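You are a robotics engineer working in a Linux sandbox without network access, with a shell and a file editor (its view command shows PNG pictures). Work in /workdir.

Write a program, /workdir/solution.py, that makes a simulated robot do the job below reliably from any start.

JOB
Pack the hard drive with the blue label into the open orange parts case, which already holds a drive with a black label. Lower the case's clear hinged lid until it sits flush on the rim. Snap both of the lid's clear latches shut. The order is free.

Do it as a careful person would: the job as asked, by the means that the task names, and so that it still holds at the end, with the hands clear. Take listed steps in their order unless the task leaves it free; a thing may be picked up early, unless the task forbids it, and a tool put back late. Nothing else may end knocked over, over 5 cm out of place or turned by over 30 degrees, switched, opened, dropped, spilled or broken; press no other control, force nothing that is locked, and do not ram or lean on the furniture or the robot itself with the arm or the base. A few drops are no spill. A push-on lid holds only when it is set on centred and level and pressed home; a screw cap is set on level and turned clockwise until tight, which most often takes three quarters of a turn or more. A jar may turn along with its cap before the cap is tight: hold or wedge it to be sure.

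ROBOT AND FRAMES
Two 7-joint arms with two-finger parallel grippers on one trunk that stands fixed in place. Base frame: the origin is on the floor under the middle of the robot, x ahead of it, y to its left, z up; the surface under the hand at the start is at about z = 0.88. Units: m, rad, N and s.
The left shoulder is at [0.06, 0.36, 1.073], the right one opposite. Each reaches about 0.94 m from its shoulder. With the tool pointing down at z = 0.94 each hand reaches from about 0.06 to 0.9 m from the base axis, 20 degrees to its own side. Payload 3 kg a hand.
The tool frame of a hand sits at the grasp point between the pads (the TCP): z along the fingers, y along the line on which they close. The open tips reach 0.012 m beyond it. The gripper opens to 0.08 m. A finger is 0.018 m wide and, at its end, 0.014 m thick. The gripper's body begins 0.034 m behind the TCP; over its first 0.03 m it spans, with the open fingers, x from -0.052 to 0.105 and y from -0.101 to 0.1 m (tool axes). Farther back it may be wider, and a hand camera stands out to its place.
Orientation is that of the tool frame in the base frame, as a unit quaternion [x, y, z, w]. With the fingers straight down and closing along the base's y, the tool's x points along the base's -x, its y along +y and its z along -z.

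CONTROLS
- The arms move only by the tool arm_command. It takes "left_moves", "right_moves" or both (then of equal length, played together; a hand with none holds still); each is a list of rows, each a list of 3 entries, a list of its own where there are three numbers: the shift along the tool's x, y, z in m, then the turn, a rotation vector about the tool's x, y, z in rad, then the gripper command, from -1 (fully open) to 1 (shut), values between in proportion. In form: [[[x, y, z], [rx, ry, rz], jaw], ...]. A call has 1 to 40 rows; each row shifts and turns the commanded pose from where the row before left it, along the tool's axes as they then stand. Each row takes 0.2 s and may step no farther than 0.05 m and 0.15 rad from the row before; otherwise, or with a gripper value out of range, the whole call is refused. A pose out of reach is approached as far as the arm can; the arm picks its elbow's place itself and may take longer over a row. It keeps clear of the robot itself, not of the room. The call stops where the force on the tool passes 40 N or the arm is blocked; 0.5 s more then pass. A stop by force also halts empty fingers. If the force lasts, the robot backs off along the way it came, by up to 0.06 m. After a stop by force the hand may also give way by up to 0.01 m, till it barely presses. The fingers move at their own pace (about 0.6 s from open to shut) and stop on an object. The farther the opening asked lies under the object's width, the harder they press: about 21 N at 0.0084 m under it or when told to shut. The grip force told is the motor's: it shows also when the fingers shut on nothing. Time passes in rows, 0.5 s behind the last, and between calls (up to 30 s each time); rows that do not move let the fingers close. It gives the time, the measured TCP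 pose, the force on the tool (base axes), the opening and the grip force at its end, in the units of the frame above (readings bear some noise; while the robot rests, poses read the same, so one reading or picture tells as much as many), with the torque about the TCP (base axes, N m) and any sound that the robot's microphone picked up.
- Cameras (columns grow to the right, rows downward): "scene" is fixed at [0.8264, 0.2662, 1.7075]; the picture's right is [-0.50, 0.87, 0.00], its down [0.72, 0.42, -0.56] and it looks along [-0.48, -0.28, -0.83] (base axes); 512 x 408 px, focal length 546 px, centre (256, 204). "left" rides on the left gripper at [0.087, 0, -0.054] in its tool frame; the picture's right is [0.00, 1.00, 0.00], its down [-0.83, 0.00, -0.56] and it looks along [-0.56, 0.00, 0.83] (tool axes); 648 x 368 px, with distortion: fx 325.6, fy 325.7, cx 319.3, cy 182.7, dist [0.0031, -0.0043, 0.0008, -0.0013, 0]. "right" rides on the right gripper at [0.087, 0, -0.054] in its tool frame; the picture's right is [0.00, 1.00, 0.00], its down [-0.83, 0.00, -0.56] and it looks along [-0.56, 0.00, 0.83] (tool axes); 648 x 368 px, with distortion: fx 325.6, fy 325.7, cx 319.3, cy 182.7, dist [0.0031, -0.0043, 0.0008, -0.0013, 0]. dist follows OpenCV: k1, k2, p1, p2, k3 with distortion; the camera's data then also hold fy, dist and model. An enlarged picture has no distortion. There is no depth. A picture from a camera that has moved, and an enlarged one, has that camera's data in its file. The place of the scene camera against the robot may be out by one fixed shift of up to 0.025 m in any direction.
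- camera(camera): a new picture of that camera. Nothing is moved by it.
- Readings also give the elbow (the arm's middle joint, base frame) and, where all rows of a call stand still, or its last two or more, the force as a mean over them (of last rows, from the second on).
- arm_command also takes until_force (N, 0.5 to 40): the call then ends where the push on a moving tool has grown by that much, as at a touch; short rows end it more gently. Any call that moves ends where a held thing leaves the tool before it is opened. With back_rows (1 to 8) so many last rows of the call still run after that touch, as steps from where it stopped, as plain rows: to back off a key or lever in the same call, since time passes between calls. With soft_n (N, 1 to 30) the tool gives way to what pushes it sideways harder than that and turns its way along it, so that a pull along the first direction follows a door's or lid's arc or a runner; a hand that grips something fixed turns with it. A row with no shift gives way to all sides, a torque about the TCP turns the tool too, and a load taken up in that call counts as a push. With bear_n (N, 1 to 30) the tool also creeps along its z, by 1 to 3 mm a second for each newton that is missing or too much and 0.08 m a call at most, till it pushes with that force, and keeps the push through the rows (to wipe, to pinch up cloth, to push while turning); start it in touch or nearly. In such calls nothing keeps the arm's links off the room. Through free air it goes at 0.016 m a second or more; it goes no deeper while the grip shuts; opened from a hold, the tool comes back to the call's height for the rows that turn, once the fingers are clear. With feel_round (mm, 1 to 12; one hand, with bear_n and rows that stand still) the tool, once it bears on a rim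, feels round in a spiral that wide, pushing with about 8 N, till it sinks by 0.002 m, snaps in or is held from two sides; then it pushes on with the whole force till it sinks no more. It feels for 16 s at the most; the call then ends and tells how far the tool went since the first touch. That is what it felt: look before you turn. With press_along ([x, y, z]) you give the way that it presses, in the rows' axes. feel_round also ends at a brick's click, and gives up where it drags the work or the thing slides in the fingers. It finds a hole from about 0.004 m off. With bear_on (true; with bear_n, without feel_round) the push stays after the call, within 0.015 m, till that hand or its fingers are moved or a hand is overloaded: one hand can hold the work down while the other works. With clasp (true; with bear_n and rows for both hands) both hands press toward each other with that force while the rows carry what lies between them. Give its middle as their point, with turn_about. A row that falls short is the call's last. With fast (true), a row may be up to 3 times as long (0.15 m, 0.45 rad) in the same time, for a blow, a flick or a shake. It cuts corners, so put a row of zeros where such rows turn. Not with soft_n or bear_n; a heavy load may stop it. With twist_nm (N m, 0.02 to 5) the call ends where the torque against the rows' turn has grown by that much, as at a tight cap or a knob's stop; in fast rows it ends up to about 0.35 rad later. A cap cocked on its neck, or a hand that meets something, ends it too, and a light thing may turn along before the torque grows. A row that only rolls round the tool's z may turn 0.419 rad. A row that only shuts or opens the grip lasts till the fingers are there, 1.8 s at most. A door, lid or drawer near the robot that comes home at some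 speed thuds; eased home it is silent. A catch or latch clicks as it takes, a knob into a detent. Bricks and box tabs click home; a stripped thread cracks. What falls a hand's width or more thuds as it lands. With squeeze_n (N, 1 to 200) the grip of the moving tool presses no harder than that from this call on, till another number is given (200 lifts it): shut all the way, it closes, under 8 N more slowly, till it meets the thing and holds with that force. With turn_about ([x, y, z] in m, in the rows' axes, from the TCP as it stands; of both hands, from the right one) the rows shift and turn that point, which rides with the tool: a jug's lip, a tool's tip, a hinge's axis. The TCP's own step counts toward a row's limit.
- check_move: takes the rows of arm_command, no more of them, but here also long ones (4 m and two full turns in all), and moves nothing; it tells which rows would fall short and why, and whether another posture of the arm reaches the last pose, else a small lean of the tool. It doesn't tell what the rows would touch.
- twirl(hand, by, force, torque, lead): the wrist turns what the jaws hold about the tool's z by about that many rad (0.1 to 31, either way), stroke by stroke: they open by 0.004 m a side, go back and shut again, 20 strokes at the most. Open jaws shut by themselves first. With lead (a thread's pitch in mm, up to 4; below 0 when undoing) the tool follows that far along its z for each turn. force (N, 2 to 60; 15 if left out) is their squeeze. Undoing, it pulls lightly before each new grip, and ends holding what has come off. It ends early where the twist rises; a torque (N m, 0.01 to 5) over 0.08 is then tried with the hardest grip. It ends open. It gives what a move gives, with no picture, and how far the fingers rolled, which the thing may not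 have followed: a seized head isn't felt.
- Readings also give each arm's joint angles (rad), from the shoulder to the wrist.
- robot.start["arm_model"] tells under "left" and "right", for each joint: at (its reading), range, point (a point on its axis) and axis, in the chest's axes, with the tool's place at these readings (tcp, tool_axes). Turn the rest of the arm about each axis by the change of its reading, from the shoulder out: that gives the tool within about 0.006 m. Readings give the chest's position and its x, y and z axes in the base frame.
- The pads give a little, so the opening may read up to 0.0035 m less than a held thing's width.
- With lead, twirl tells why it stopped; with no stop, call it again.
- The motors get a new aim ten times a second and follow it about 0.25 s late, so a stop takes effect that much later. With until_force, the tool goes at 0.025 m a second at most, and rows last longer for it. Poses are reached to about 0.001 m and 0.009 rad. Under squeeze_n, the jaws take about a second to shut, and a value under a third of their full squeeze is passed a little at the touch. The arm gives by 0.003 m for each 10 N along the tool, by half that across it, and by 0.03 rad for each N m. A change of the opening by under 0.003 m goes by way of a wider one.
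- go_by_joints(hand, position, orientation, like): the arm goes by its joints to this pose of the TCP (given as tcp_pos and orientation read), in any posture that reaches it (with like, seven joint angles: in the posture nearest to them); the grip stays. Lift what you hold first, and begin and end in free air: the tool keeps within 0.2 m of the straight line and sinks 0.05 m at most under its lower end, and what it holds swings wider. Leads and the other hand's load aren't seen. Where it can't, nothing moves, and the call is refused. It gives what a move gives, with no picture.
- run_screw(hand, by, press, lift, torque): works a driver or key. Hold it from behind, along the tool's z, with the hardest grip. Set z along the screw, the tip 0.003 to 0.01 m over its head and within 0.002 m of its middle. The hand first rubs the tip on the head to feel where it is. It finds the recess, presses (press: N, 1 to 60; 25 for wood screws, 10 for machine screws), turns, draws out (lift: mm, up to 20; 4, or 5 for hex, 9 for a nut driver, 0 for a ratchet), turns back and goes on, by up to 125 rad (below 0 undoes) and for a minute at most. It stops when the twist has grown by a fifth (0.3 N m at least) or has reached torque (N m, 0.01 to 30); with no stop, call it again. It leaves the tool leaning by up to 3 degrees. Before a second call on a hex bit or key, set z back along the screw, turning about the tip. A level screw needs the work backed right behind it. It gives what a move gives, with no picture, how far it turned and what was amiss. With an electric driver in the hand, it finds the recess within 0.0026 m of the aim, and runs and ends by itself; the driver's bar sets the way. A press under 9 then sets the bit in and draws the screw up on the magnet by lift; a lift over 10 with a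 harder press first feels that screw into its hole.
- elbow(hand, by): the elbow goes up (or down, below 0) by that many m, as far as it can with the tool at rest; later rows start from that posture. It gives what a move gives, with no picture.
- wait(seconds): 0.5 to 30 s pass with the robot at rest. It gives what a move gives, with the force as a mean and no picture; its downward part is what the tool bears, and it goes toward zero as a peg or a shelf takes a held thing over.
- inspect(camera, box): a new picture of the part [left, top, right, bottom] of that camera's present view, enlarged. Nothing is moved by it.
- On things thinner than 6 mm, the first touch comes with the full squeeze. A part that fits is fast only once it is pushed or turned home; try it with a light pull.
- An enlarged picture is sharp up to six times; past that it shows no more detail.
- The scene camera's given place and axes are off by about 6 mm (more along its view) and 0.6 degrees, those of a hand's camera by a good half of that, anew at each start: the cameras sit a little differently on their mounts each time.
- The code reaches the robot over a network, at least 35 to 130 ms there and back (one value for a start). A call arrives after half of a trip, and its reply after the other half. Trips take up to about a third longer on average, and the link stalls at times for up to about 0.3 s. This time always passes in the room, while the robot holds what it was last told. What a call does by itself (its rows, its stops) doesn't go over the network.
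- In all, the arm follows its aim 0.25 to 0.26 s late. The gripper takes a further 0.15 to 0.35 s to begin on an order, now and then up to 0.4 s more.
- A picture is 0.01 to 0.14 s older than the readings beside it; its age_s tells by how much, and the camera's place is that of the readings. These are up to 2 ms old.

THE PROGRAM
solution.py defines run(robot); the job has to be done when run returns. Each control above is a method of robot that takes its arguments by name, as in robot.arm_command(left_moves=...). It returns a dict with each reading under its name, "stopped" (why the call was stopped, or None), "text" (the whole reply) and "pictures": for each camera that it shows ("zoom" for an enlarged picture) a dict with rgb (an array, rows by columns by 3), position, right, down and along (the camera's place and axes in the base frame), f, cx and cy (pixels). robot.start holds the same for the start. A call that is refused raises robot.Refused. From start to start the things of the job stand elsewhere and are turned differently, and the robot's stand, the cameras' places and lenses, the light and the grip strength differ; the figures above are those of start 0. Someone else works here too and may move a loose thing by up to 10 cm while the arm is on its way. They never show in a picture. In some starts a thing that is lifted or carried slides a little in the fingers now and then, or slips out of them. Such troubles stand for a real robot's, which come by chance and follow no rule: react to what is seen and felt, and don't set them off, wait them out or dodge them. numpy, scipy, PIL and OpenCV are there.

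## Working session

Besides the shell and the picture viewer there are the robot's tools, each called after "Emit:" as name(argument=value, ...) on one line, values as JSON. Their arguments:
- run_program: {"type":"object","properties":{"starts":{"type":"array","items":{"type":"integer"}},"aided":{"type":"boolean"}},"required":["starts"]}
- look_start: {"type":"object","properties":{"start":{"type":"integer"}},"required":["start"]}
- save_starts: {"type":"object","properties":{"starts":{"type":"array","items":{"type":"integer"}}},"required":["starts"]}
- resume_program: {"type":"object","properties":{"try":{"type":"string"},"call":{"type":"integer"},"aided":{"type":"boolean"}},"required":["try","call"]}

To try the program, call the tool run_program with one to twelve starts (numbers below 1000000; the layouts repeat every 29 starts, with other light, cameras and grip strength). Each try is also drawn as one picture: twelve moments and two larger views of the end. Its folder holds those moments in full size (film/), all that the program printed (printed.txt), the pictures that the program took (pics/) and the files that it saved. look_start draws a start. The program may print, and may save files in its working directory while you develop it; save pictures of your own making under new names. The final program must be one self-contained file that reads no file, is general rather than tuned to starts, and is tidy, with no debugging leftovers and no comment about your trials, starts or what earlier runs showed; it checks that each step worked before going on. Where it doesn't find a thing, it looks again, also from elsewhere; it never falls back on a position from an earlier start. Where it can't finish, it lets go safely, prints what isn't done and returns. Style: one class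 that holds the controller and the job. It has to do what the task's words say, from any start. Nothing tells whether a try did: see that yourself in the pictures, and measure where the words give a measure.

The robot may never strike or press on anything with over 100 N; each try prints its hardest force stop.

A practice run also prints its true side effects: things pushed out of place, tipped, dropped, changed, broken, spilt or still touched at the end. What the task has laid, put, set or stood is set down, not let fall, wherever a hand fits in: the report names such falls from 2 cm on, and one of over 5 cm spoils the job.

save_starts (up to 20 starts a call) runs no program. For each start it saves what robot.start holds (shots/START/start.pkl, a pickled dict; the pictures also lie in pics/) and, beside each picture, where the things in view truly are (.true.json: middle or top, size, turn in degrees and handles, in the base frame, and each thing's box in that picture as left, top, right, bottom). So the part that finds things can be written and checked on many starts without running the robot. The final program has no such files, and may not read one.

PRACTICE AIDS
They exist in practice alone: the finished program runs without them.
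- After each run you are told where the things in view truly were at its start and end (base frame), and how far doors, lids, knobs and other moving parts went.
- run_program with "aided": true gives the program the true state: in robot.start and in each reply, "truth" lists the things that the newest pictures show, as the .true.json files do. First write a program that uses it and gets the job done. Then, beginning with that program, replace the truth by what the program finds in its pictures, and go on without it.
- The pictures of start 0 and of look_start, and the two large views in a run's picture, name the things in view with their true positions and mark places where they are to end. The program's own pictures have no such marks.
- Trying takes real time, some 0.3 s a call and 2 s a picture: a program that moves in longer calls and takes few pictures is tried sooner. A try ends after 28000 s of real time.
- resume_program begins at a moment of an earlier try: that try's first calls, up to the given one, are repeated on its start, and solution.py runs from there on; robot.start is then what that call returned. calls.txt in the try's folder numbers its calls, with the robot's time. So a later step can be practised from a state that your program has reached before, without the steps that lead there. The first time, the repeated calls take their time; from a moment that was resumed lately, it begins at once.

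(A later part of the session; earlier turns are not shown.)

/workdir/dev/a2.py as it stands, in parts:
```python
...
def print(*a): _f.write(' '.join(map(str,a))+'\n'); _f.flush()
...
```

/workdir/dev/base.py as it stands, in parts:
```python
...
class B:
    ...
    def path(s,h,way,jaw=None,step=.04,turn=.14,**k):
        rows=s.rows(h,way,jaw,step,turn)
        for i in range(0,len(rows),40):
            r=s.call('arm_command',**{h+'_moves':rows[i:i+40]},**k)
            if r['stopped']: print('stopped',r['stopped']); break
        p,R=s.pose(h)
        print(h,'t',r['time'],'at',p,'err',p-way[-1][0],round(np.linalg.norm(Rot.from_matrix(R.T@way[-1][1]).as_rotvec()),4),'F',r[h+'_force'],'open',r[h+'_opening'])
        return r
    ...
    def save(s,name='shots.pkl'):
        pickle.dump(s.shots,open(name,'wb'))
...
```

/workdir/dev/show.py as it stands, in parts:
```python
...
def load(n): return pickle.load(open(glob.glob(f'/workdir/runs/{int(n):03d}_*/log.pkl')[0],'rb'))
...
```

Emit:
run_program(starts=[1027,1028,1029,1030,1031,1032,1033,1034,1035], aided=false)

```text
start 1027: the program ran to its end; ended at 137 s after 107 calls; force stops 0; side effects: none; picture: runs/044_start1027/film.png
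truly, at the start (base frame, m): hard drive middle [0.457, -0.174, 0.885], turned 50.0 degrees; orange parts case top [0.476, 0.172, 0.883], turned 126.0 degrees; parts case lid middle [0.426, 0.136, 0.988], turned to 92.0 degrees (shut 0.0, open 92.0); left case latch middle [0.46, 0.087, 1.064], turned to 80.0 degrees (shut 0.0, open 80.0); right case latch middle [0.389, 0.186, 1.064], turned to 80.0 degrees (shut 0.0, open 80.0); precision screwdriver middle [0.48, 0.521, 0.891], turned -93.0 degrees; lithium cell middle [0.635, -0.18, 0.889], turned -90.0 degrees; precision screwdriver middle [0.481, 0.547, 0.891], turned -93.0 degrees; erase button middle [0.761, 0.076, 0.977], slid to -0.0 (shut 0.0, open 0.003); screwdriver tray middle [0.482, 0.559, 0.9], turned -93.0 degrees; plastic offcut middle [0.577, 0.601, 0.922], turned -145.0 degrees; lithium cell middle [0.669, -0.18, 0.889], turned -90.0 degrees; flex offcut middle [0.639, 0.03, 0.888], turned 44.0 degrees; precision screwdriver middle [0.483, 0.573, 0.891], turned -93.0 degrees; test button middle [0.751, -0.116, 0.909], slid to -0.0 (shut 0.0, open 0.003); board fragment middle [0.617, 0.557, 0.896], turned 131.0 degrees
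truly, at the end (base frame, m): parts case lid middle [0.475, 0.171, 0.932], turned to -0.0 degrees (shut 0.0, open 92.0); left case latch middle [0.56, 0.158, 0.917], turned to -0.0 degrees (shut 0.0, open 80.0); right case latch middle [0.489, 0.257, 0.917], turned to -0.0 degrees (shut 0.0, open 80.0); parts case middle [0.477, 0.172, 0.903], turned 125.0 degrees; board fragment middle [0.65, 0.25, 0.884], turned -90.0 degrees; disk eraser switch middle [0.757, 0.206, 0.974], turned to -22.0 degrees (shut -22.0, open 22.0); flex offcut middle [0.639, 0.03, 0.888], turned 44.0 degrees; erase button middle [0.761, 0.076, 0.977], slid to -0.0 (shut 0.0, open 0.003); monitor socket middle [0.72, 0.285, 0.886], turned -23.0 degrees; steel bracket middle [0.695, 0.039, 0.884], turned 111.0 degrees; disk eraser drawer middle [0.811, 0.14, 0.909], slid to 0.0 (shut 0.0, open 0.125)
truly, parts that move: parts case lid turns from 0 (shut) to 92 (open) degrees: 92 at the start, -0 to 92 on the way, -0 at the end; left case latch turns from 0 (shut) to 80 (open) degrees: 80 at the start, -0 to 80 on the way, -0 at the end; right case latch turns from 0 (shut) to 80 (open) degrees: 80 at the start, -0 to 80 on the way, -0 at the end; erase button slides from 0 (shut) to 3 (open) mm: -0 at the start, -0 to -0 on the way, -0 at the end; test button slides from 0 (shut) to 3 (open) mm: -0 at the start, -0 to -0 on the way, -0 at the end; laptop lid turns from 0 (shut) to 120 (open) degrees: -0 at the start, -0 to -0 on the way, -0 at the end; disk eraser switch turns from -22 (shut) to 22 (open) degrees: -22 at the start, -22 to -22 on the way, -22 at the end; disk eraser drawer slides from 0 (shut) to 125 (open) mm: 0 at the start, 0 to 0 on the way, 0 at the end
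The drive is packed, the lid is flush and both latches are shut.

start 1028: the program ran to its end; ended at 148 s after 102 calls; force stops 0; side effects: none; picture: runs/044_start1028/film.png
truly, at the start (base frame, m): hard drive middle [0.518, -0.398, 0.885], turned 72.0 degrees; orange parts case top [0.496, 0.033, 0.883], turned 149.0 degrees; parts case lid middle [0.465, -0.02, 0.988], turned to 92.0 degrees (shut 0.0, open 92.0); left case latch middle [0.516, -0.052, 1.064], turned to 80.0 degrees (shut 0.0, open 80.0); right case latch middle [0.411, 0.01, 1.064], turned to 80.0 degrees (shut 0.0, open 80.0); parts case middle [0.497, 0.035, 0.903], turned 149.0 degrees; hard drive middle [0.527, 0.015, 0.889], turned 149.0 degrees; disk eraser switch middle [0.807, 0.206, 0.974], turned to -22.0 degrees (shut -22.0, open 22.0); erase button middle [0.811, 0.076, 0.977], slid to -0.0 (shut 0.0, open 0.003); board fragment middle [0.7, 0.25, 0.884], turned -90.0 degrees; flex offcut middle [0.689, 0.03, 0.888], turned 44.0 degrees; steel bracket middle [0.745, 0.039, 0.884], turned 111.0 degrees; lithium cell middle [0.685, -0.18, 0.889], turned -90.0 degrees; monitor socket middle [0.77, 0.285, 0.886], turned -23.0 degrees; lithium cell middle [0.719, -0.18, 0.889], turned -90.0 degrees; router board middle [0.71, -0.31, 0.887], turned -90.0 degrees
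truly, at the end (base frame, m): parts case lid middle [0.496, 0.032, 0.932], turned to -0.0 degrees (shut 0.0, open 92.0); left case latch middle [0.579, 0.055, 0.917], turned to 0.0 degrees (shut 0.0, open 80.0); right case latch middle [0.473, 0.117, 0.917], turned to -0.0 degrees (shut 0.0, open 80.0); parts case middle [0.497, 0.034, 0.903], turned 150.0 degrees; flex offcut middle [0.689, 0.03, 0.888], turned 44.0 degrees; steel bracket middle [0.745, 0.039, 0.884], turned 111.0 degrees; lithium cell middle [0.685, -0.18, 0.889], turned -90.0 degrees; board fragment middle [0.7, 0.25, 0.884], turned -90.0 degrees; disk eraser switch middle [0.807, 0.206, 0.974], turned to -22.0 degrees (shut -22.0, open 22.0); lithium cell middle [0.719, -0.18, 0.889], turned -90.0 degrees; test button middle [0.801, -0.116, 0.909], slid to -0.0 (shut 0.0, open 0.003); lithium cell middle [0.753, -0.18, 0.889], turned -90.0 degrees
truly, parts that move: parts case lid turns from 0 (shut) to 92 (open) degrees: 92 at the start, -0 to 92 on the way, -0 at the end; left case latch turns from 0 (shut) to 80 (open) degrees: 80 at the start, 0 to 80 on the way, 0 at the end; right case latch turns from 0 (shut) to 80 (open) degrees: 80 at the start, -0 to 80 on the way, -0 at the end; disk eraser switch turns from -22 (shut) to 22 (open) degrees: -22 at the start, -22 to -22 on the way, -22 at the end; erase button slides from 0 (shut) to 3 (open) mm: -0 at the start, -0 to -0 on the way, -0 at the end; preheater dial turns from 0 (shut) to 120 (open) degrees: 0 at the start, 0 to 0 on the way, 0 at the end; scrap scale tare button slides from 0 (shut) to 2 (open) mm: -0 at the start, -0 to -0 on the way, -0 at the end; test button slides from 0 (shut) to 3 (open) mm: -0 at the start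, -0 to -0 on the way, -0 at the end
The drive is packed, the lid is flush and both latches are shut.

start 1029: the program ran to its end; ended at 166 s after 128 calls; force stops 0; side effects: none; picture: runs/044_start1029/film.png
truly, at the start (base frame, m): hard drive middle [0.431, -0.066, 0.885], turned -12.0 degrees; orange parts case top [0.427, 0.162, 0.883], turned 54.0 degrees; parts case lid middle [0.377, 0.199, 0.988], turned to 92.0 degrees (shut 0.0, open 92.0); left case latch middle [0.341, 0.151, 1.064], turned to 80.0 degrees (shut 0.0, open 80.0); right case latch middle [0.413, 0.249, 1.064], turned to 80.0 degrees (shut 0.0, open 80.0); precision screwdriver middle [0.43, 0.571, 0.891], turned -93.0 degrees; precision screwdriver middle [0.431, 0.597, 0.891], turned -93.0 degrees; erase button middle [0.711, 0.126, 0.977], slid to -0.0 (shut 0.0, open 0.003); screwdriver tray middle [0.432, 0.609, 0.9], turned -93.0 degrees; parts case middle [0.429, 0.161, 0.903], turned 54.0 degrees; precision screwdriver middle [0.433, 0.623, 0.891], turned -93.0 degrees; board fragment middle [0.6, 0.3, 0.884], turned -90.0 degrees; flex offcut middle [0.589, 0.08, 0.888], turned 44.0 degrees; hard drive middle [0.406, 0.133, 0.889], turned 54.0 degrees; plastic offcut middle [0.527, 0.651, 0.922], turned -145.0 degrees; board fragment middle [0.567, 0.607, 0.896], turned 131.0 degrees
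truly, at the end (base frame, m): hard drive middle [0.412, 0.147, 0.898], turned -36.0 degrees; orange parts case top [0.425, 0.164, 0.883], turned 54.0 degrees; parts case lid middle [0.425, 0.164, 0.932], turned to -0.0 degrees (shut 0.0, open 92.0); left case latch middle [0.439, 0.079, 0.917], turned to -0.0 degrees (shut 0.0, open 80.0); right case latch middle [0.512, 0.177, 0.917], turned to -0.0 degrees (shut 0.0, open 80.0); parts case middle [0.427, 0.163, 0.903], turned 54.0 degrees; hard drive middle [0.404, 0.135, 0.889], turned 54.0 degrees; screwdriver tray middle [0.432, 0.609, 0.9], turned -93.0 degrees; precision screwdriver middle [0.43, 0.571, 0.891], turned -93.0 degrees; precision screwdriver middle [0.431, 0.597, 0.891], turned -93.0 degrees; precision screwdriver middle [0.433, 0.623, 0.891], turned -93.0 degrees; flex offcut middle [0.589, 0.08, 0.888], turned 44.0 degrees; erase button middle [0.711, 0.126, 0.977], slid to -0.0 (shut 0.0, open 0.003); board fragment middle [0.6, 0.3, 0.884], turned -90.0 degrees; steel bracket middle [0.645, 0.089, 0.884], turned 111.0 degrees; laptop middle [0.334, 0.893, 0.894], turned -86.0 degrees
truly, parts that move: parts case lid turns from 0 (shut) to 92 (open) degrees: 92 at the start, -0 to 92 on the way, -0 at the end; left case latch turns from 0 (shut) to 80 (open) degrees: 80 at the start, -0 to 80 on the way, -0 at the end; right case latch turns from 0 (shut) to 80 (open) degrees: 80 at the start, -0 to 80 on the way, -0 at the end; erase button slides from 0 (shut) to 3 (open) mm: -0 at the start, -0 to -0 on the way, -0 at the end; laptop lid turns from 0 (shut) to 120 (open) degrees: -0 at the start, -0 to -0 on the way, -0 at the end; disk eraser switch turns from -22 (shut) to 22 (open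) degrees: -22 at the start, -22 to -22 on the way, -22 at the end; disk eraser drawer slides from 0 (shut) to 125 (open) mm: 0 at the start, 0 to 0 on the way, 0 at the end; test button slides from 0 (shut) to 3 (open) mm: -0 at the start, -0 to -0 on the way, -0 at the end
The drive is packed, the lid is flush and both latches are shut.

start 1030: the program ran to its end; ended at 228 s after 195 calls; force stops 0; side effects: none; picture: runs/044_start1030/film.png
truly, at the start (base frame, m): hard drive middle [0.456, -0.17, 0.885], turned -113.0 degrees; orange parts case top [0.564, 0.26, 0.883], turned -94.0 degrees; parts case lid middle [0.626, 0.256, 0.988], turned to 92.0 degrees (shut 0.0, open 92.0); left case latch middle [0.631, 0.316, 1.064], turned to 80.0 degrees (shut 0.0, open 80.0); right case latch middle [0.623, 0.194, 1.064], turned to 80.0 degrees (shut 0.0, open 80.0); hard drive middle [0.566, 0.296, 0.889], turned -94.0 degrees; precision screwdriver middle [0.48, 0.521, 0.891], turned -93.0 degrees; parts case middle [0.562, 0.26, 0.903], turned -94.0 degrees; screwdriver tray middle [0.482, 0.559, 0.9], turned -93.0 degrees; precision screwdriver middle [0.481, 0.547, 0.891], turned -93.0 degrees; precision screwdriver middle [0.483, 0.573, 0.891], turned -93.0 degrees; plastic offcut middle [0.577, 0.601, 0.922], turned -145.0 degrees; board fragment middle [0.618, 0.557, 0.896], turned 131.0 degrees; board fragment middle [0.65, 0.25, 0.884], turned -90.0 degrees; erase button middle [0.761, 0.076, 0.977], slid to -0.0 (shut 0.0, open 0.003); choke coil middle [0.65, 0.551, 0.886], turned -180.0 degrees
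truly, at the end (base frame, m): parts case lid middle [0.567, 0.26, 0.932], turned to -0.0 degrees (shut 0.0, open 92.0); left case latch middle [0.507, 0.323, 0.917], turned to -0.0 degrees (shut 0.0, open 80.0); right case latch middle [0.502, 0.201, 0.917], turned to -0.0 degrees (shut 0.0, open 80.0); parts case middle [0.564, 0.26, 0.903], turned -92.0 degrees; disk eraser switch middle [0.757, 0.206, 0.974], turned to -22.0 degrees (shut -22.0, open 22.0); board fragment middle [0.65, 0.25, 0.884], turned -90.0 degrees; monitor socket middle [0.72, 0.285, 0.886], turned -23.0 degrees; erase button middle [0.761, 0.076, 0.977], slid to -0.0 (shut 0.0, open 0.003); disk eraser drawer middle [0.811, 0.14, 0.909], slid to 0.0 (shut 0.0, open 0.125); flex offcut middle [0.639, 0.03, 0.888], turned 44.0 degrees; steel bracket middle [0.695, 0.039, 0.884], turned 111.0 degrees; screwdriver tray middle [0.482, 0.559, 0.9], turned -93.0 degrees; hard drive middle [0.87, 0.275, 0.885], turned 0.0 degrees; disk eraser middle [0.88, 0.14, 0.945], turned -90.0 degrees
truly, parts that move: parts case lid turns from 0 (shut) to 92 (open) degrees: 92 at the start, -0 to 92 on the way, -0 at the end; left case latch turns from 0 (shut) to 80 (open) degrees: 80 at the start, -0 to 80 on the way, -0 at the end; right case latch turns from 0 (shut) to 80 (open) degrees: 80 at the start, -0 to 80 on the way, -0 at the end; erase button slides from 0 (shut) to 3 (open) mm: -0 at the start, -0 to -0 on the way, -0 at the end; laptop lid turns from 0 (shut) to 120 (open) degrees: -0 at the start, -0 to -0 on the way, -0 at the end; disk eraser switch turns from -22 (shut) to 22 (open) degrees: -22 at the start, -22 to -22 on the way, -22 at the end; disk eraser drawer slides from 0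 (shut) to 125 (open) mm: 0 at the start, 0 to 0 on the way, 0 at the end; test button slides from 0 (shut) to 3 (open) mm: -0 at the start, -0 to -0 on the way, -0 at the end
The drive is packed, the lid is flush and both latches are shut.

start 1031: the program ran to its end; ended at 149 s after 110 calls; force stops 0; side effects: none; picture: runs/044_start1031/film.png
truly, at the start (base frame, m): hard drive middle [0.364, -0.36, 0.885], turned 88.0 degrees; orange parts case top [0.418, -0.123, 0.883], turned 13.0 degrees; parts case lid middle [0.404, -0.063, 0.988], turned to 92.0 degrees (shut 0.0, open 92.0); left case latch middle [0.345, -0.076, 1.064], turned to 80.0 degrees (shut 0.0, open 80.0); right case latch middle [0.464, -0.048, 1.064], turned to 80.0 degrees (shut 0.0, open 80.0); erase button middle [0.711, 0.026, 0.977], slid to -0.0 (shut 0.0, open 0.003); disk eraser switch middle [0.707, 0.156, 0.974], turned to -22.0 degrees (shut -22.0, open 22.0); flex offcut middle [0.589, -0.02, 0.888], turned 44.0 degrees; steel bracket middle [0.645, -0.011, 0.884], turned 111.0 degrees; cell tester spring contact middle [0.78, -0.087, 0.944], slid to -0.0 (shut 0.0, open 0.011); disk eraser drawer middle [0.761, 0.09, 0.909], slid to 0.0 (shut 0.0, open 0.125); board fragment middle [0.6, 0.2, 0.884], turned -90.0 degrees; disk eraser middle [0.83, 0.09, 0.945], turned -90.0 degrees; parts case middle [0.419, -0.125, 0.903], turned 13.0 degrees; test button middle [0.701, -0.166, 0.909], slid to -0.0 (shut 0.0, open 0.003); choke coil middle [0.6, -0.435, 0.883], turned 86.0 degrees
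truly, at the end (base frame, m): parts case lid middle [0.414, -0.112, 0.932], turned to -0.0 degrees (shut 0.0, open 92.0); left case latch middle [0.374, -0.189, 0.917], turned to -0.0 degrees (shut 0.0, open 80.0); right case latch middle [0.491, -0.155, 0.917], turned to -0.0 degrees (shut 0.0, open 80.0); parts case middle [0.415, -0.115, 0.903], turned 16.0 degrees; screwdriver tray middle [0.432, 0.509, 0.9], turned -93.0 degrees; lithium cell middle [0.585, -0.23, 0.889], turned -90.0 degrees; flex offcut middle [0.589, -0.02, 0.888], turned 44.0 degrees; lithium cell middle [0.619, -0.23, 0.889], turned -90.0 degrees; lithium cell middle [0.653, -0.23, 0.889], turned -90.0 degrees; steel bracket middle [0.645, -0.011, 0.884], turned 111.0 degrees; erase button middle [0.711, 0.026, 0.977], slid to -0.0 (shut 0.0, open 0.003); test button middle [0.701, -0.166, 0.909], slid to -0.0 (shut 0.0, open 0.003); router board middle [0.61, -0.36, 0.887], turned -90.0 degrees; cell tester spring contact middle [0.78, -0.087, 0.944], slid to -0.0 (shut 0.0, open 0.011); cell tester middle [0.77, -0.12, 0.912], turned -90.0 degrees
truly, parts that move: parts case lid turns from 0 (shut) to 92 (open) degrees: 92 at the start, -0 to 92 on the way, -0 at the end; left case latch turns from 0 (shut) to 80 (open) degrees: 80 at the start, -0 to 80 on the way, -0 at the end; right case latch turns from 0 (shut) to 80 (open) degrees: 80 at the start, -0 to 80 on the way, -0 at the end; erase button slides from 0 (shut) to 3 (open) mm: -0 at the start, -0 to -0 on the way, -0 at the end; disk eraser switch turns from -22 (shut) to 22 (open) degrees: -22 at the start, -22 to -22 on the way, -22 at the end; cell tester spring contact slides from 0 (shut) to 11 (open) mm: -0 at the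 start, -0 to -0 on the way, -0 at the end; disk eraser drawer slides from 0 (shut) to 125 (open) mm: 0 at the start, 0 to 0 on the way, 0 at the end; test button slides from 0 (shut) to 3 (open) mm: -0 at the start, -0 to -0 on the way, -0 at the end
The drive is packed, the lid is flush and both latches are shut.

start 1032: the program ran to its end; ended at 145 s after 101 calls; force stops 0; side effects: none; picture: runs/044_start1032/film.png
truly, at the start (base frame, m): hard drive middle [0.504, -0.385, 0.885], turned -127.0 degrees; orange parts case top [0.491, -0.048, 0.883], turned -83.0 degrees; parts case lid middle [0.552, -0.041, 0.988], turned to 92.0 degrees (shut 0.0, open 92.0); left case latch middle [0.547, 0.019, 1.064], turned to 80.0 degrees (shut 0.0, open 80.0); right case latch middle [0.561, -0.102, 1.064], turned to 80.0 degrees (shut 0.0, open 80.0); erase button middle [0.761, 0.076, 0.977], slid to -0.0 (shut 0.0, open 0.003); hard drive middle [0.487, -0.012, 0.889], turned -83.0 degrees; parts case middle [0.489, -0.048, 0.903], turned -83.0 degrees; choke coil middle [0.65, -0.385, 0.883], turned 86.0 degrees; disk eraser switch middle [0.757, 0.206, 0.974], turned to -22.0 degrees (shut -22.0, open 22.0); router board middle [0.66, -0.31, 0.887], turned -90.0 degrees; flex offcut middle [0.639, 0.03, 0.888], turned 44.0 degrees; preheater dial middle [0.744, -0.326, 0.91], turned to 0.0 degrees (shut 0.0, open 120.0); flex offcut middle [0.633, -0.454, 0.887], turned 153.0 degrees; lithium cell middle [0.635, -0.18, 0.889], turned -90.0 degrees; steel bracket middle [0.695, 0.039, 0.884], turned 111.0 degrees
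truly, at the end (base frame, m): parts case lid middle [0.495, -0.047, 0.932], turned to -0.0 degrees (shut 0.0, open 92.0); left case latch middle [0.426, 0.005, 0.917], turned to -0.0 degrees (shut 0.0, open 80.0); right case latch middle [0.441, -0.116, 0.917], turned to -0.0 degrees (shut 0.0, open 80.0); parts case middle [0.492, -0.047, 0.903], turned -83.0 degrees; flex offcut middle [0.639, 0.03, 0.888], turned 44.0 degrees; lithium cell middle [0.635, -0.18, 0.889], turned -90.0 degrees; erase button middle [0.761, 0.076, 0.977], slid to -0.0 (shut 0.0, open 0.003); steel bracket middle [0.695, 0.039, 0.884], turned 111.0 degrees; lithium cell middle [0.669, -0.18, 0.889], turned -90.0 degrees; test button middle [0.751, -0.116, 0.909], slid to -0.0 (shut 0.0, open 0.003); lithium cell middle [0.703, -0.18, 0.889], turned -90.0 degrees; disk eraser switch middle [0.757, 0.206, 0.974], turned to -22.0 degrees (shut -22.0, open 22.0); cell tester spring contact middle [0.83, -0.037, 0.944], slid to -0.0 (shut 0.0, open 0.011); cell tester middle [0.82, -0.07, 0.912], turned -90.0 degrees; board fragment middle [0.65, 0.25, 0.884], turned -90.0 degrees; router board middle [0.66, -0.31, 0.887], turned -90.0 degrees
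truly, parts that move: parts case lid turns from 0 (shut) to 92 (open) degrees: 92 at the start, -0 to 92 on the way, -0 at the end; left case latch turns from 0 (shut) to 80 (open) degrees: 80 at the start, -0 to 80 on the way, -0 at the end; right case latch turns from 0 (shut) to 80 (open) degrees: 80 at the start, -0 to 80 on the way, -0 at the end; erase button slides from 0 (shut) to 3 (open) mm: -0 at the start, -0 to -0 on the way, -0 at the end; disk eraser switch turns from -22 (shut) to 22 (open) degrees: -22 at the start, -22 to -22 on the way, -22 at the end; preheater dial turns from 0 (shut) to 120 (open) degrees: 0 at the start, 0 to 0 on the way, 0 at the end; laptop lid turns from 0 (shut) to 120 (open) degrees: -0 at the start, -0 to -0 on the way, -0 at the end; test button slides from 0 (shut) to 3 (open) mm: -0 at the start, -0 to -0 on the way, -0 at the end
The drive is packed, the lid is flush and both latches are shut.

start 1033: the program ran to its end; ended at 125 s after 96 calls; force stops 0; side effects: none; picture: runs/044_start1033/film.png
truly, at the start (base frame, m): hard drive middle [0.462, -0.252, 0.885], turned 114.0 degrees; orange parts case top [0.515, 0.297, 0.883], turned -115.0 degrees; parts case lid middle [0.571, 0.271, 0.988], turned to 92.0 degrees (shut 0.0, open 92.0); left case latch middle [0.597, 0.325, 1.064], turned to 80.0 degrees (shut 0.0, open 80.0); right case latch middle [0.546, 0.214, 1.064], turned to 80.0 degrees (shut 0.0, open 80.0); hard drive middle [0.53, 0.33, 0.889], turned -115.0 degrees; parts case middle [0.513, 0.298, 0.903], turned -115.0 degrees; precision screwdriver middle [0.53, 0.571, 0.891], turned -93.0 degrees; screwdriver tray middle [0.532, 0.609, 0.9], turned -93.0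 degrees; precision screwdriver middle [0.531, 0.597, 0.891], turned -93.0 degrees; precision screwdriver middle [0.533, 0.623, 0.891], turned -93.0 degrees; plastic offcut middle [0.627, 0.651, 0.922], turned -145.0 degrees
truly, at the end (base frame, m): parts case lid middle [0.517, 0.296, 0.932], turned to -0.0 degrees (shut 0.0, open 92.0); left case latch middle [0.486, 0.377, 0.917], turned to -0.0 degrees (shut 0.0, open 80.0); right case latch middle [0.434, 0.266, 0.917], turned to -0.0 degrees (shut 0.0, open 80.0); parts case middle [0.514, 0.297, 0.903], turned -115.0 degrees; board fragment middle [0.7, 0.3, 0.884], turned -90.0 degrees; erase button middle [0.811, 0.126, 0.977], slid to -0.0 (shut 0.0, open 0.003); flex offcut middle [0.689, 0.08, 0.888], turned 44.0 degrees; steel bracket middle [0.745, 0.089, 0.884], turned 111.0 degrees; disk eraser drawer middle [0.861, 0.19, 0.909], slid to 0.0 (shut 0.0, open 0.125)
truly, parts that move: parts case lid turns from 0 (shut) to 92 (open) degrees: 92 at the start, -0 to 92 on the way, -0 at the end; left case latch turns from 0 (shut) to 80 (open) degrees: 80 at the start, -0 to 80 on the way, -0 at the end; right case latch turns from 0 (shut) to 80 (open) degrees: 80 at the start, -0 to 80 on the way, -0 at the end; laptop lid turns from 0 (shut) to 120 (open) degrees: -0 at the start, -0 to -0 on the way, -0 at the end; disk eraser switch turns from -22 (shut) to 22 (open) degrees: -22 at the start, -22 to -22 on the way, -22 at the end; erase button slides from 0 (shut) to 3 (open) mm: -0 at the start, -0 to -0 on the way, -0 at the end; disk eraser drawer slides from 0 (shut) to 125 (open) mm: 0 at the start, 0 to 0 on the way, 0 at the end; preheater dial turns from 0 (shut) to 120 (open) degrees: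 0 at the start, 0 to 0 on the way, 0 at the end
The drive is packed, the lid is flush and both latches are shut.

start 1034: the program ran to its end; ended at 151 s after 109 calls; force stops 0; side effects: none; picture: runs/044_start1034/film.png
truly, at the start (base frame, m): hard drive middle [0.505, -0.21, 0.885], turned -172.0 degrees; orange parts case top [0.487, 0.028, 0.883], turned 127.0 degrees; parts case lid middle [0.438, -0.009, 0.988], turned to 92.0 degrees (shut 0.0, open 92.0); left case latch middle [0.473, -0.058, 1.064], turned to 80.0 degrees (shut 0.0, open 80.0); right case latch middle [0.4, 0.04, 1.064], turned to 80.0 degrees (shut 0.0, open 80.0); lithium cell middle [0.635, -0.18, 0.889], turned -90.0 degrees; lithium cell middle [0.669, -0.18, 0.889], turned -90.0 degrees; router board middle [0.66, -0.31, 0.887], turned -90.0 degrees; disk eraser switch middle [0.757, 0.206, 0.974], turned to -22.0 degrees (shut -22.0, open 22.0); parts case middle [0.489, 0.029, 0.903], turned 127.0 degrees; lithium cell middle [0.703, -0.18, 0.889], turned -90.0 degrees; preheater dial middle [0.744, -0.326, 0.91], turned to 0.0 degrees (shut 0.0, open 120.0); choke coil middle [0.65, -0.385, 0.883], turned 86.0 degrees; board fragment middle [0.65, 0.25, 0.884], turned -90.0 degrees; erase button middle [0.761, 0.076, 0.977], slid to -0.0 (shut 0.0, open 0.003); hard drive middle [0.509, -0.001, 0.889], turned 127.0 degrees
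truly, at the end (base frame, m): parts case lid middle [0.485, 0.027, 0.932], turned to -0.0 degrees (shut 0.0, open 92.0); left case latch middle [0.57, 0.017, 0.917], turned to -0.0 degrees (shut 0.0, open 80.0); right case latch middle [0.497, 0.114, 0.917], turned to 0.1 degrees (shut 0.0, open 80.0); parts case middle [0.487, 0.028, 0.903], turned 127.0 degrees; flex offcut middle [0.639, 0.03, 0.888], turned 44.0 degrees; erase button middle [0.761, 0.076, 0.977], slid to -0.0 (shut 0.0, open 0.003); steel bracket middle [0.695, 0.039, 0.884], turned 111.0 degrees; lithium cell middle [0.635, -0.18, 0.889], turned -90.0 degrees; board fragment middle [0.65, 0.25, 0.884], turned -90.0 degrees; lithium cell middle [0.669, -0.18, 0.889], turned -90.0 degrees; test button middle [0.751, -0.116, 0.909], slid to -0.0 (shut 0.0, open 0.003); lithium cell middle [0.703, -0.18, 0.889], turned -90.0 degrees; disk eraser drawer middle [0.811, 0.14, 0.909], slid to 0.0 (shut 0.0, open 0.125); cell tester middle [0.82, -0.07, 0.912], turned -90.0 degrees
truly, parts that move: parts case lid turns from 0 (shut) to 92 (open) degrees: 92 at the start, -0 to 92 on the way, -0 at the end; left case latch turns from 0 (shut) to 80 (open) degrees: 80 at the start, -0 to 80 on the way, -0 at the end; right case latch turns from 0 (shut) to 80 (open) degrees: 80 at the start, 0.1 to 80 on the way, 0.1 at the end; disk eraser switch turns from -22 (shut) to 22 (open) degrees: -22 at the start, -22 to -22 on the way, -22 at the end; preheater dial turns from 0 (shut) to 120 (open) degrees: 0 at the start, 0 to 0 on the way, 0 at the end; erase button slides from 0 (shut) to 3 (open) mm: -0 at the start, -0 to -0 on the way, -0 at the end; test button slides from 0 (shut) to 3 (open) mm: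 -0 at the start, -0 to -0 on the way, -0 at the end; cell tester spring contact slides from 0 (shut) to 11 (open) mm: -0 at the start, -0 to -0 on the way, -0 at the end
The drive is packed, the lid is flush and both latches are shut.

start 1035: the program ran to its end; ended at 141 s after 113 calls; force stops 0; side effects: none; picture: runs/044_start1035/film.png
truly, at the start (base frame, m): hard drive middle [0.403, -0.072, 0.885], turned -177.0 degrees; orange parts case top [0.485, 0.218, 0.883], turned -54.0 degrees; parts case lid middle [0.535, 0.254, 0.988], turned to 92.0 degrees (shut 0.0, open 92.0); left case latch middle [0.501, 0.303, 1.064], turned to 80.0 degrees (shut 0.0, open 80.0); right case latch middle [0.572, 0.204, 1.064], turned to 80.0 degrees (shut 0.0, open 80.0); precision screwdriver middle [0.48, 0.521, 0.891], turned -93.0 degrees; erase button middle [0.761, 0.076, 0.977], slid to -0.0 (shut 0.0, open 0.003); screwdriver tray middle [0.482, 0.559, 0.9], turned -93.0 degrees; hard drive middle [0.464, 0.247, 0.889], turned -54.0 degrees; precision screwdriver middle [0.481, 0.547, 0.891], turned -93.0 degrees; flex offcut middle [0.639, 0.03, 0.888], turned 44.0 degrees; precision screwdriver middle [0.483, 0.573, 0.891], turned -93.0 degrees; parts case middle [0.483, 0.217, 0.903], turned -54.0 degrees; plastic offcut middle [0.577, 0.601, 0.922], turned -145.0 degrees; disk eraser switch middle [0.757, 0.206, 0.974], turned to -22.0 degrees (shut -22.0, open 22.0); steel bracket middle [0.695, 0.039, 0.884], turned 111.0 degrees
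truly, at the end (base frame, m): parts case lid middle [0.486, 0.219, 0.932], turned to -0.0 degrees (shut 0.0, open 92.0); left case latch middle [0.401, 0.231, 0.917], turned to -0.0 degrees (shut 0.0, open 80.0); right case latch middle [0.473, 0.132, 0.917], turned to 0.0 degrees (shut 0.0, open 80.0); parts case middle [0.484, 0.218, 0.903], turned -54.0 degrees; board fragment middle [0.65, 0.25, 0.884], turned -90.0 degrees; monitor socket middle [0.72, 0.285, 0.886], turned -23.0 degrees; flex offcut middle [0.639, 0.03, 0.888], turned 44.0 degrees; precision screwdriver middle [0.48, 0.521, 0.891], turned -93.0 degrees; steel bracket middle [0.695, 0.039, 0.884], turned 111.0 degrees; precision screwdriver middle [0.481, 0.547, 0.891], turned -93.0 degrees; screwdriver tray middle [0.482, 0.559, 0.9], turned -93.0 degrees; disk eraser drawer middle [0.811, 0.14, 0.909], slid to 0.0 (shut 0.0, open 0.125); precision screwdriver middle [0.483, 0.573, 0.891], turned -93.0 degrees
truly, parts that move: parts case lid turns from 0 (shut) to 92 (open) degrees: 92 at the start, -0 to 92 on the way, -0 at the end; left case latch turns from 0 (shut) to 80 (open) degrees: 80 at the start, -0 to 80 on the way, -0 at the end; right case latch turns from 0 (shut) to 80 (open) degrees: 80 at the start, 0 to 80 on the way, 0 at the end; erase button slides from 0 (shut) to 3 (open) mm: -0 at the start, -0 to -0 on the way, -0 at the end; disk eraser switch turns from -22 (shut) to 22 (open) degrees: -22 at the start, -22 to -22 on the way, -22 at the end; laptop lid turns from 0 (shut) to 120 (open) degrees: -0 at the start, -0 to -0 on the way, -0 at the end; disk eraser drawer slides from 0 (shut) to 125 (open) mm: 0 at the start, 0 to 0 on the way, 0 at the end; test button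 slides from 0 (shut) to 3 (open) mm: -0 at the start, -0 to -0 on the way, -0 at the end
The drive is packed, the lid is flush and both latches are shut.
```

View /workdir/runs/044_start1030/film.png

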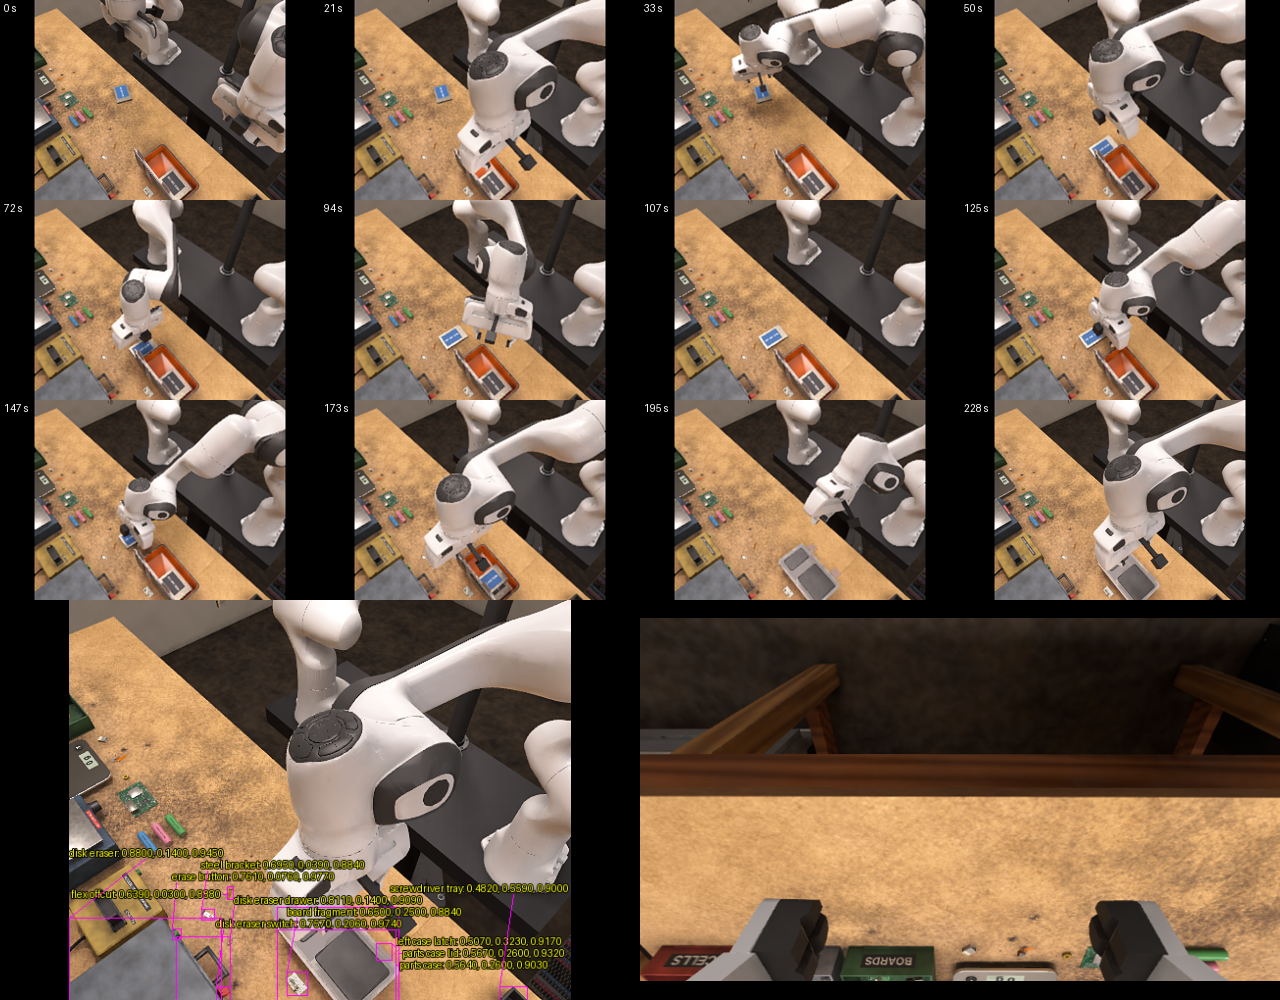

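```bash
cd /workdir && cat > dev/mont.py <<'EOF'
import sys, glob, os
from PIL import Image, ImageDraw
d, cols, scale = sys.argv[1], int(sys.argv[2]), float(sys.argv[3])
fs = [f for f in sorted(glob.glob(d + '/pics/*.png')) if not os.path.basename(f).startswith('000')][int(sys.argv[4]):]
w, h = int(648 * scale), int(368 * scale)
out = Image.new('RGB', (w * cols, h * ((len(fs) + cols - 1) // cols)))
for i, f in enumerate(fs):
    im = Image.open(f).convert('RGB').resize((w, h)); ImageDraw.Draw(im).text((3, 3), os.path.basename(f)[:-4], fill=(255, 255, 0))
    out.paste(im, (i % cols * w, i // cols * h))
out.save('pics/v.png'); print(len(fs), out.size)
EOF
python dev/mont.py runs/044_start1030 6 0.36 4; grep -l "0.87" shots/*/pics/*.true.json 2>/dev/null | head -2; python - <<'EOF'
import json, glob
seen = set()
for f in glob.glob('/workdir/shots/*/**/*.true.json', recursive=True):
    t = json.load(open(f)); t = t if isinstance(t, list) else t.get('things', [])
    for x in t:
        c = x.get('centre') or x.get('middle')
        if 'hard drive' in str(x.get('name')) and c and c[0] > 0.75: seen.add((f.split('/')[3], tuple(c)))
print(sorted(seen)[:8])
EOF
```

```text
25 (1398, 660)
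shots/1/pics/000_left.true.json
shots/1/pics/000_right.true.json
[('27', (0.82, 0.225, 0.885))]
```

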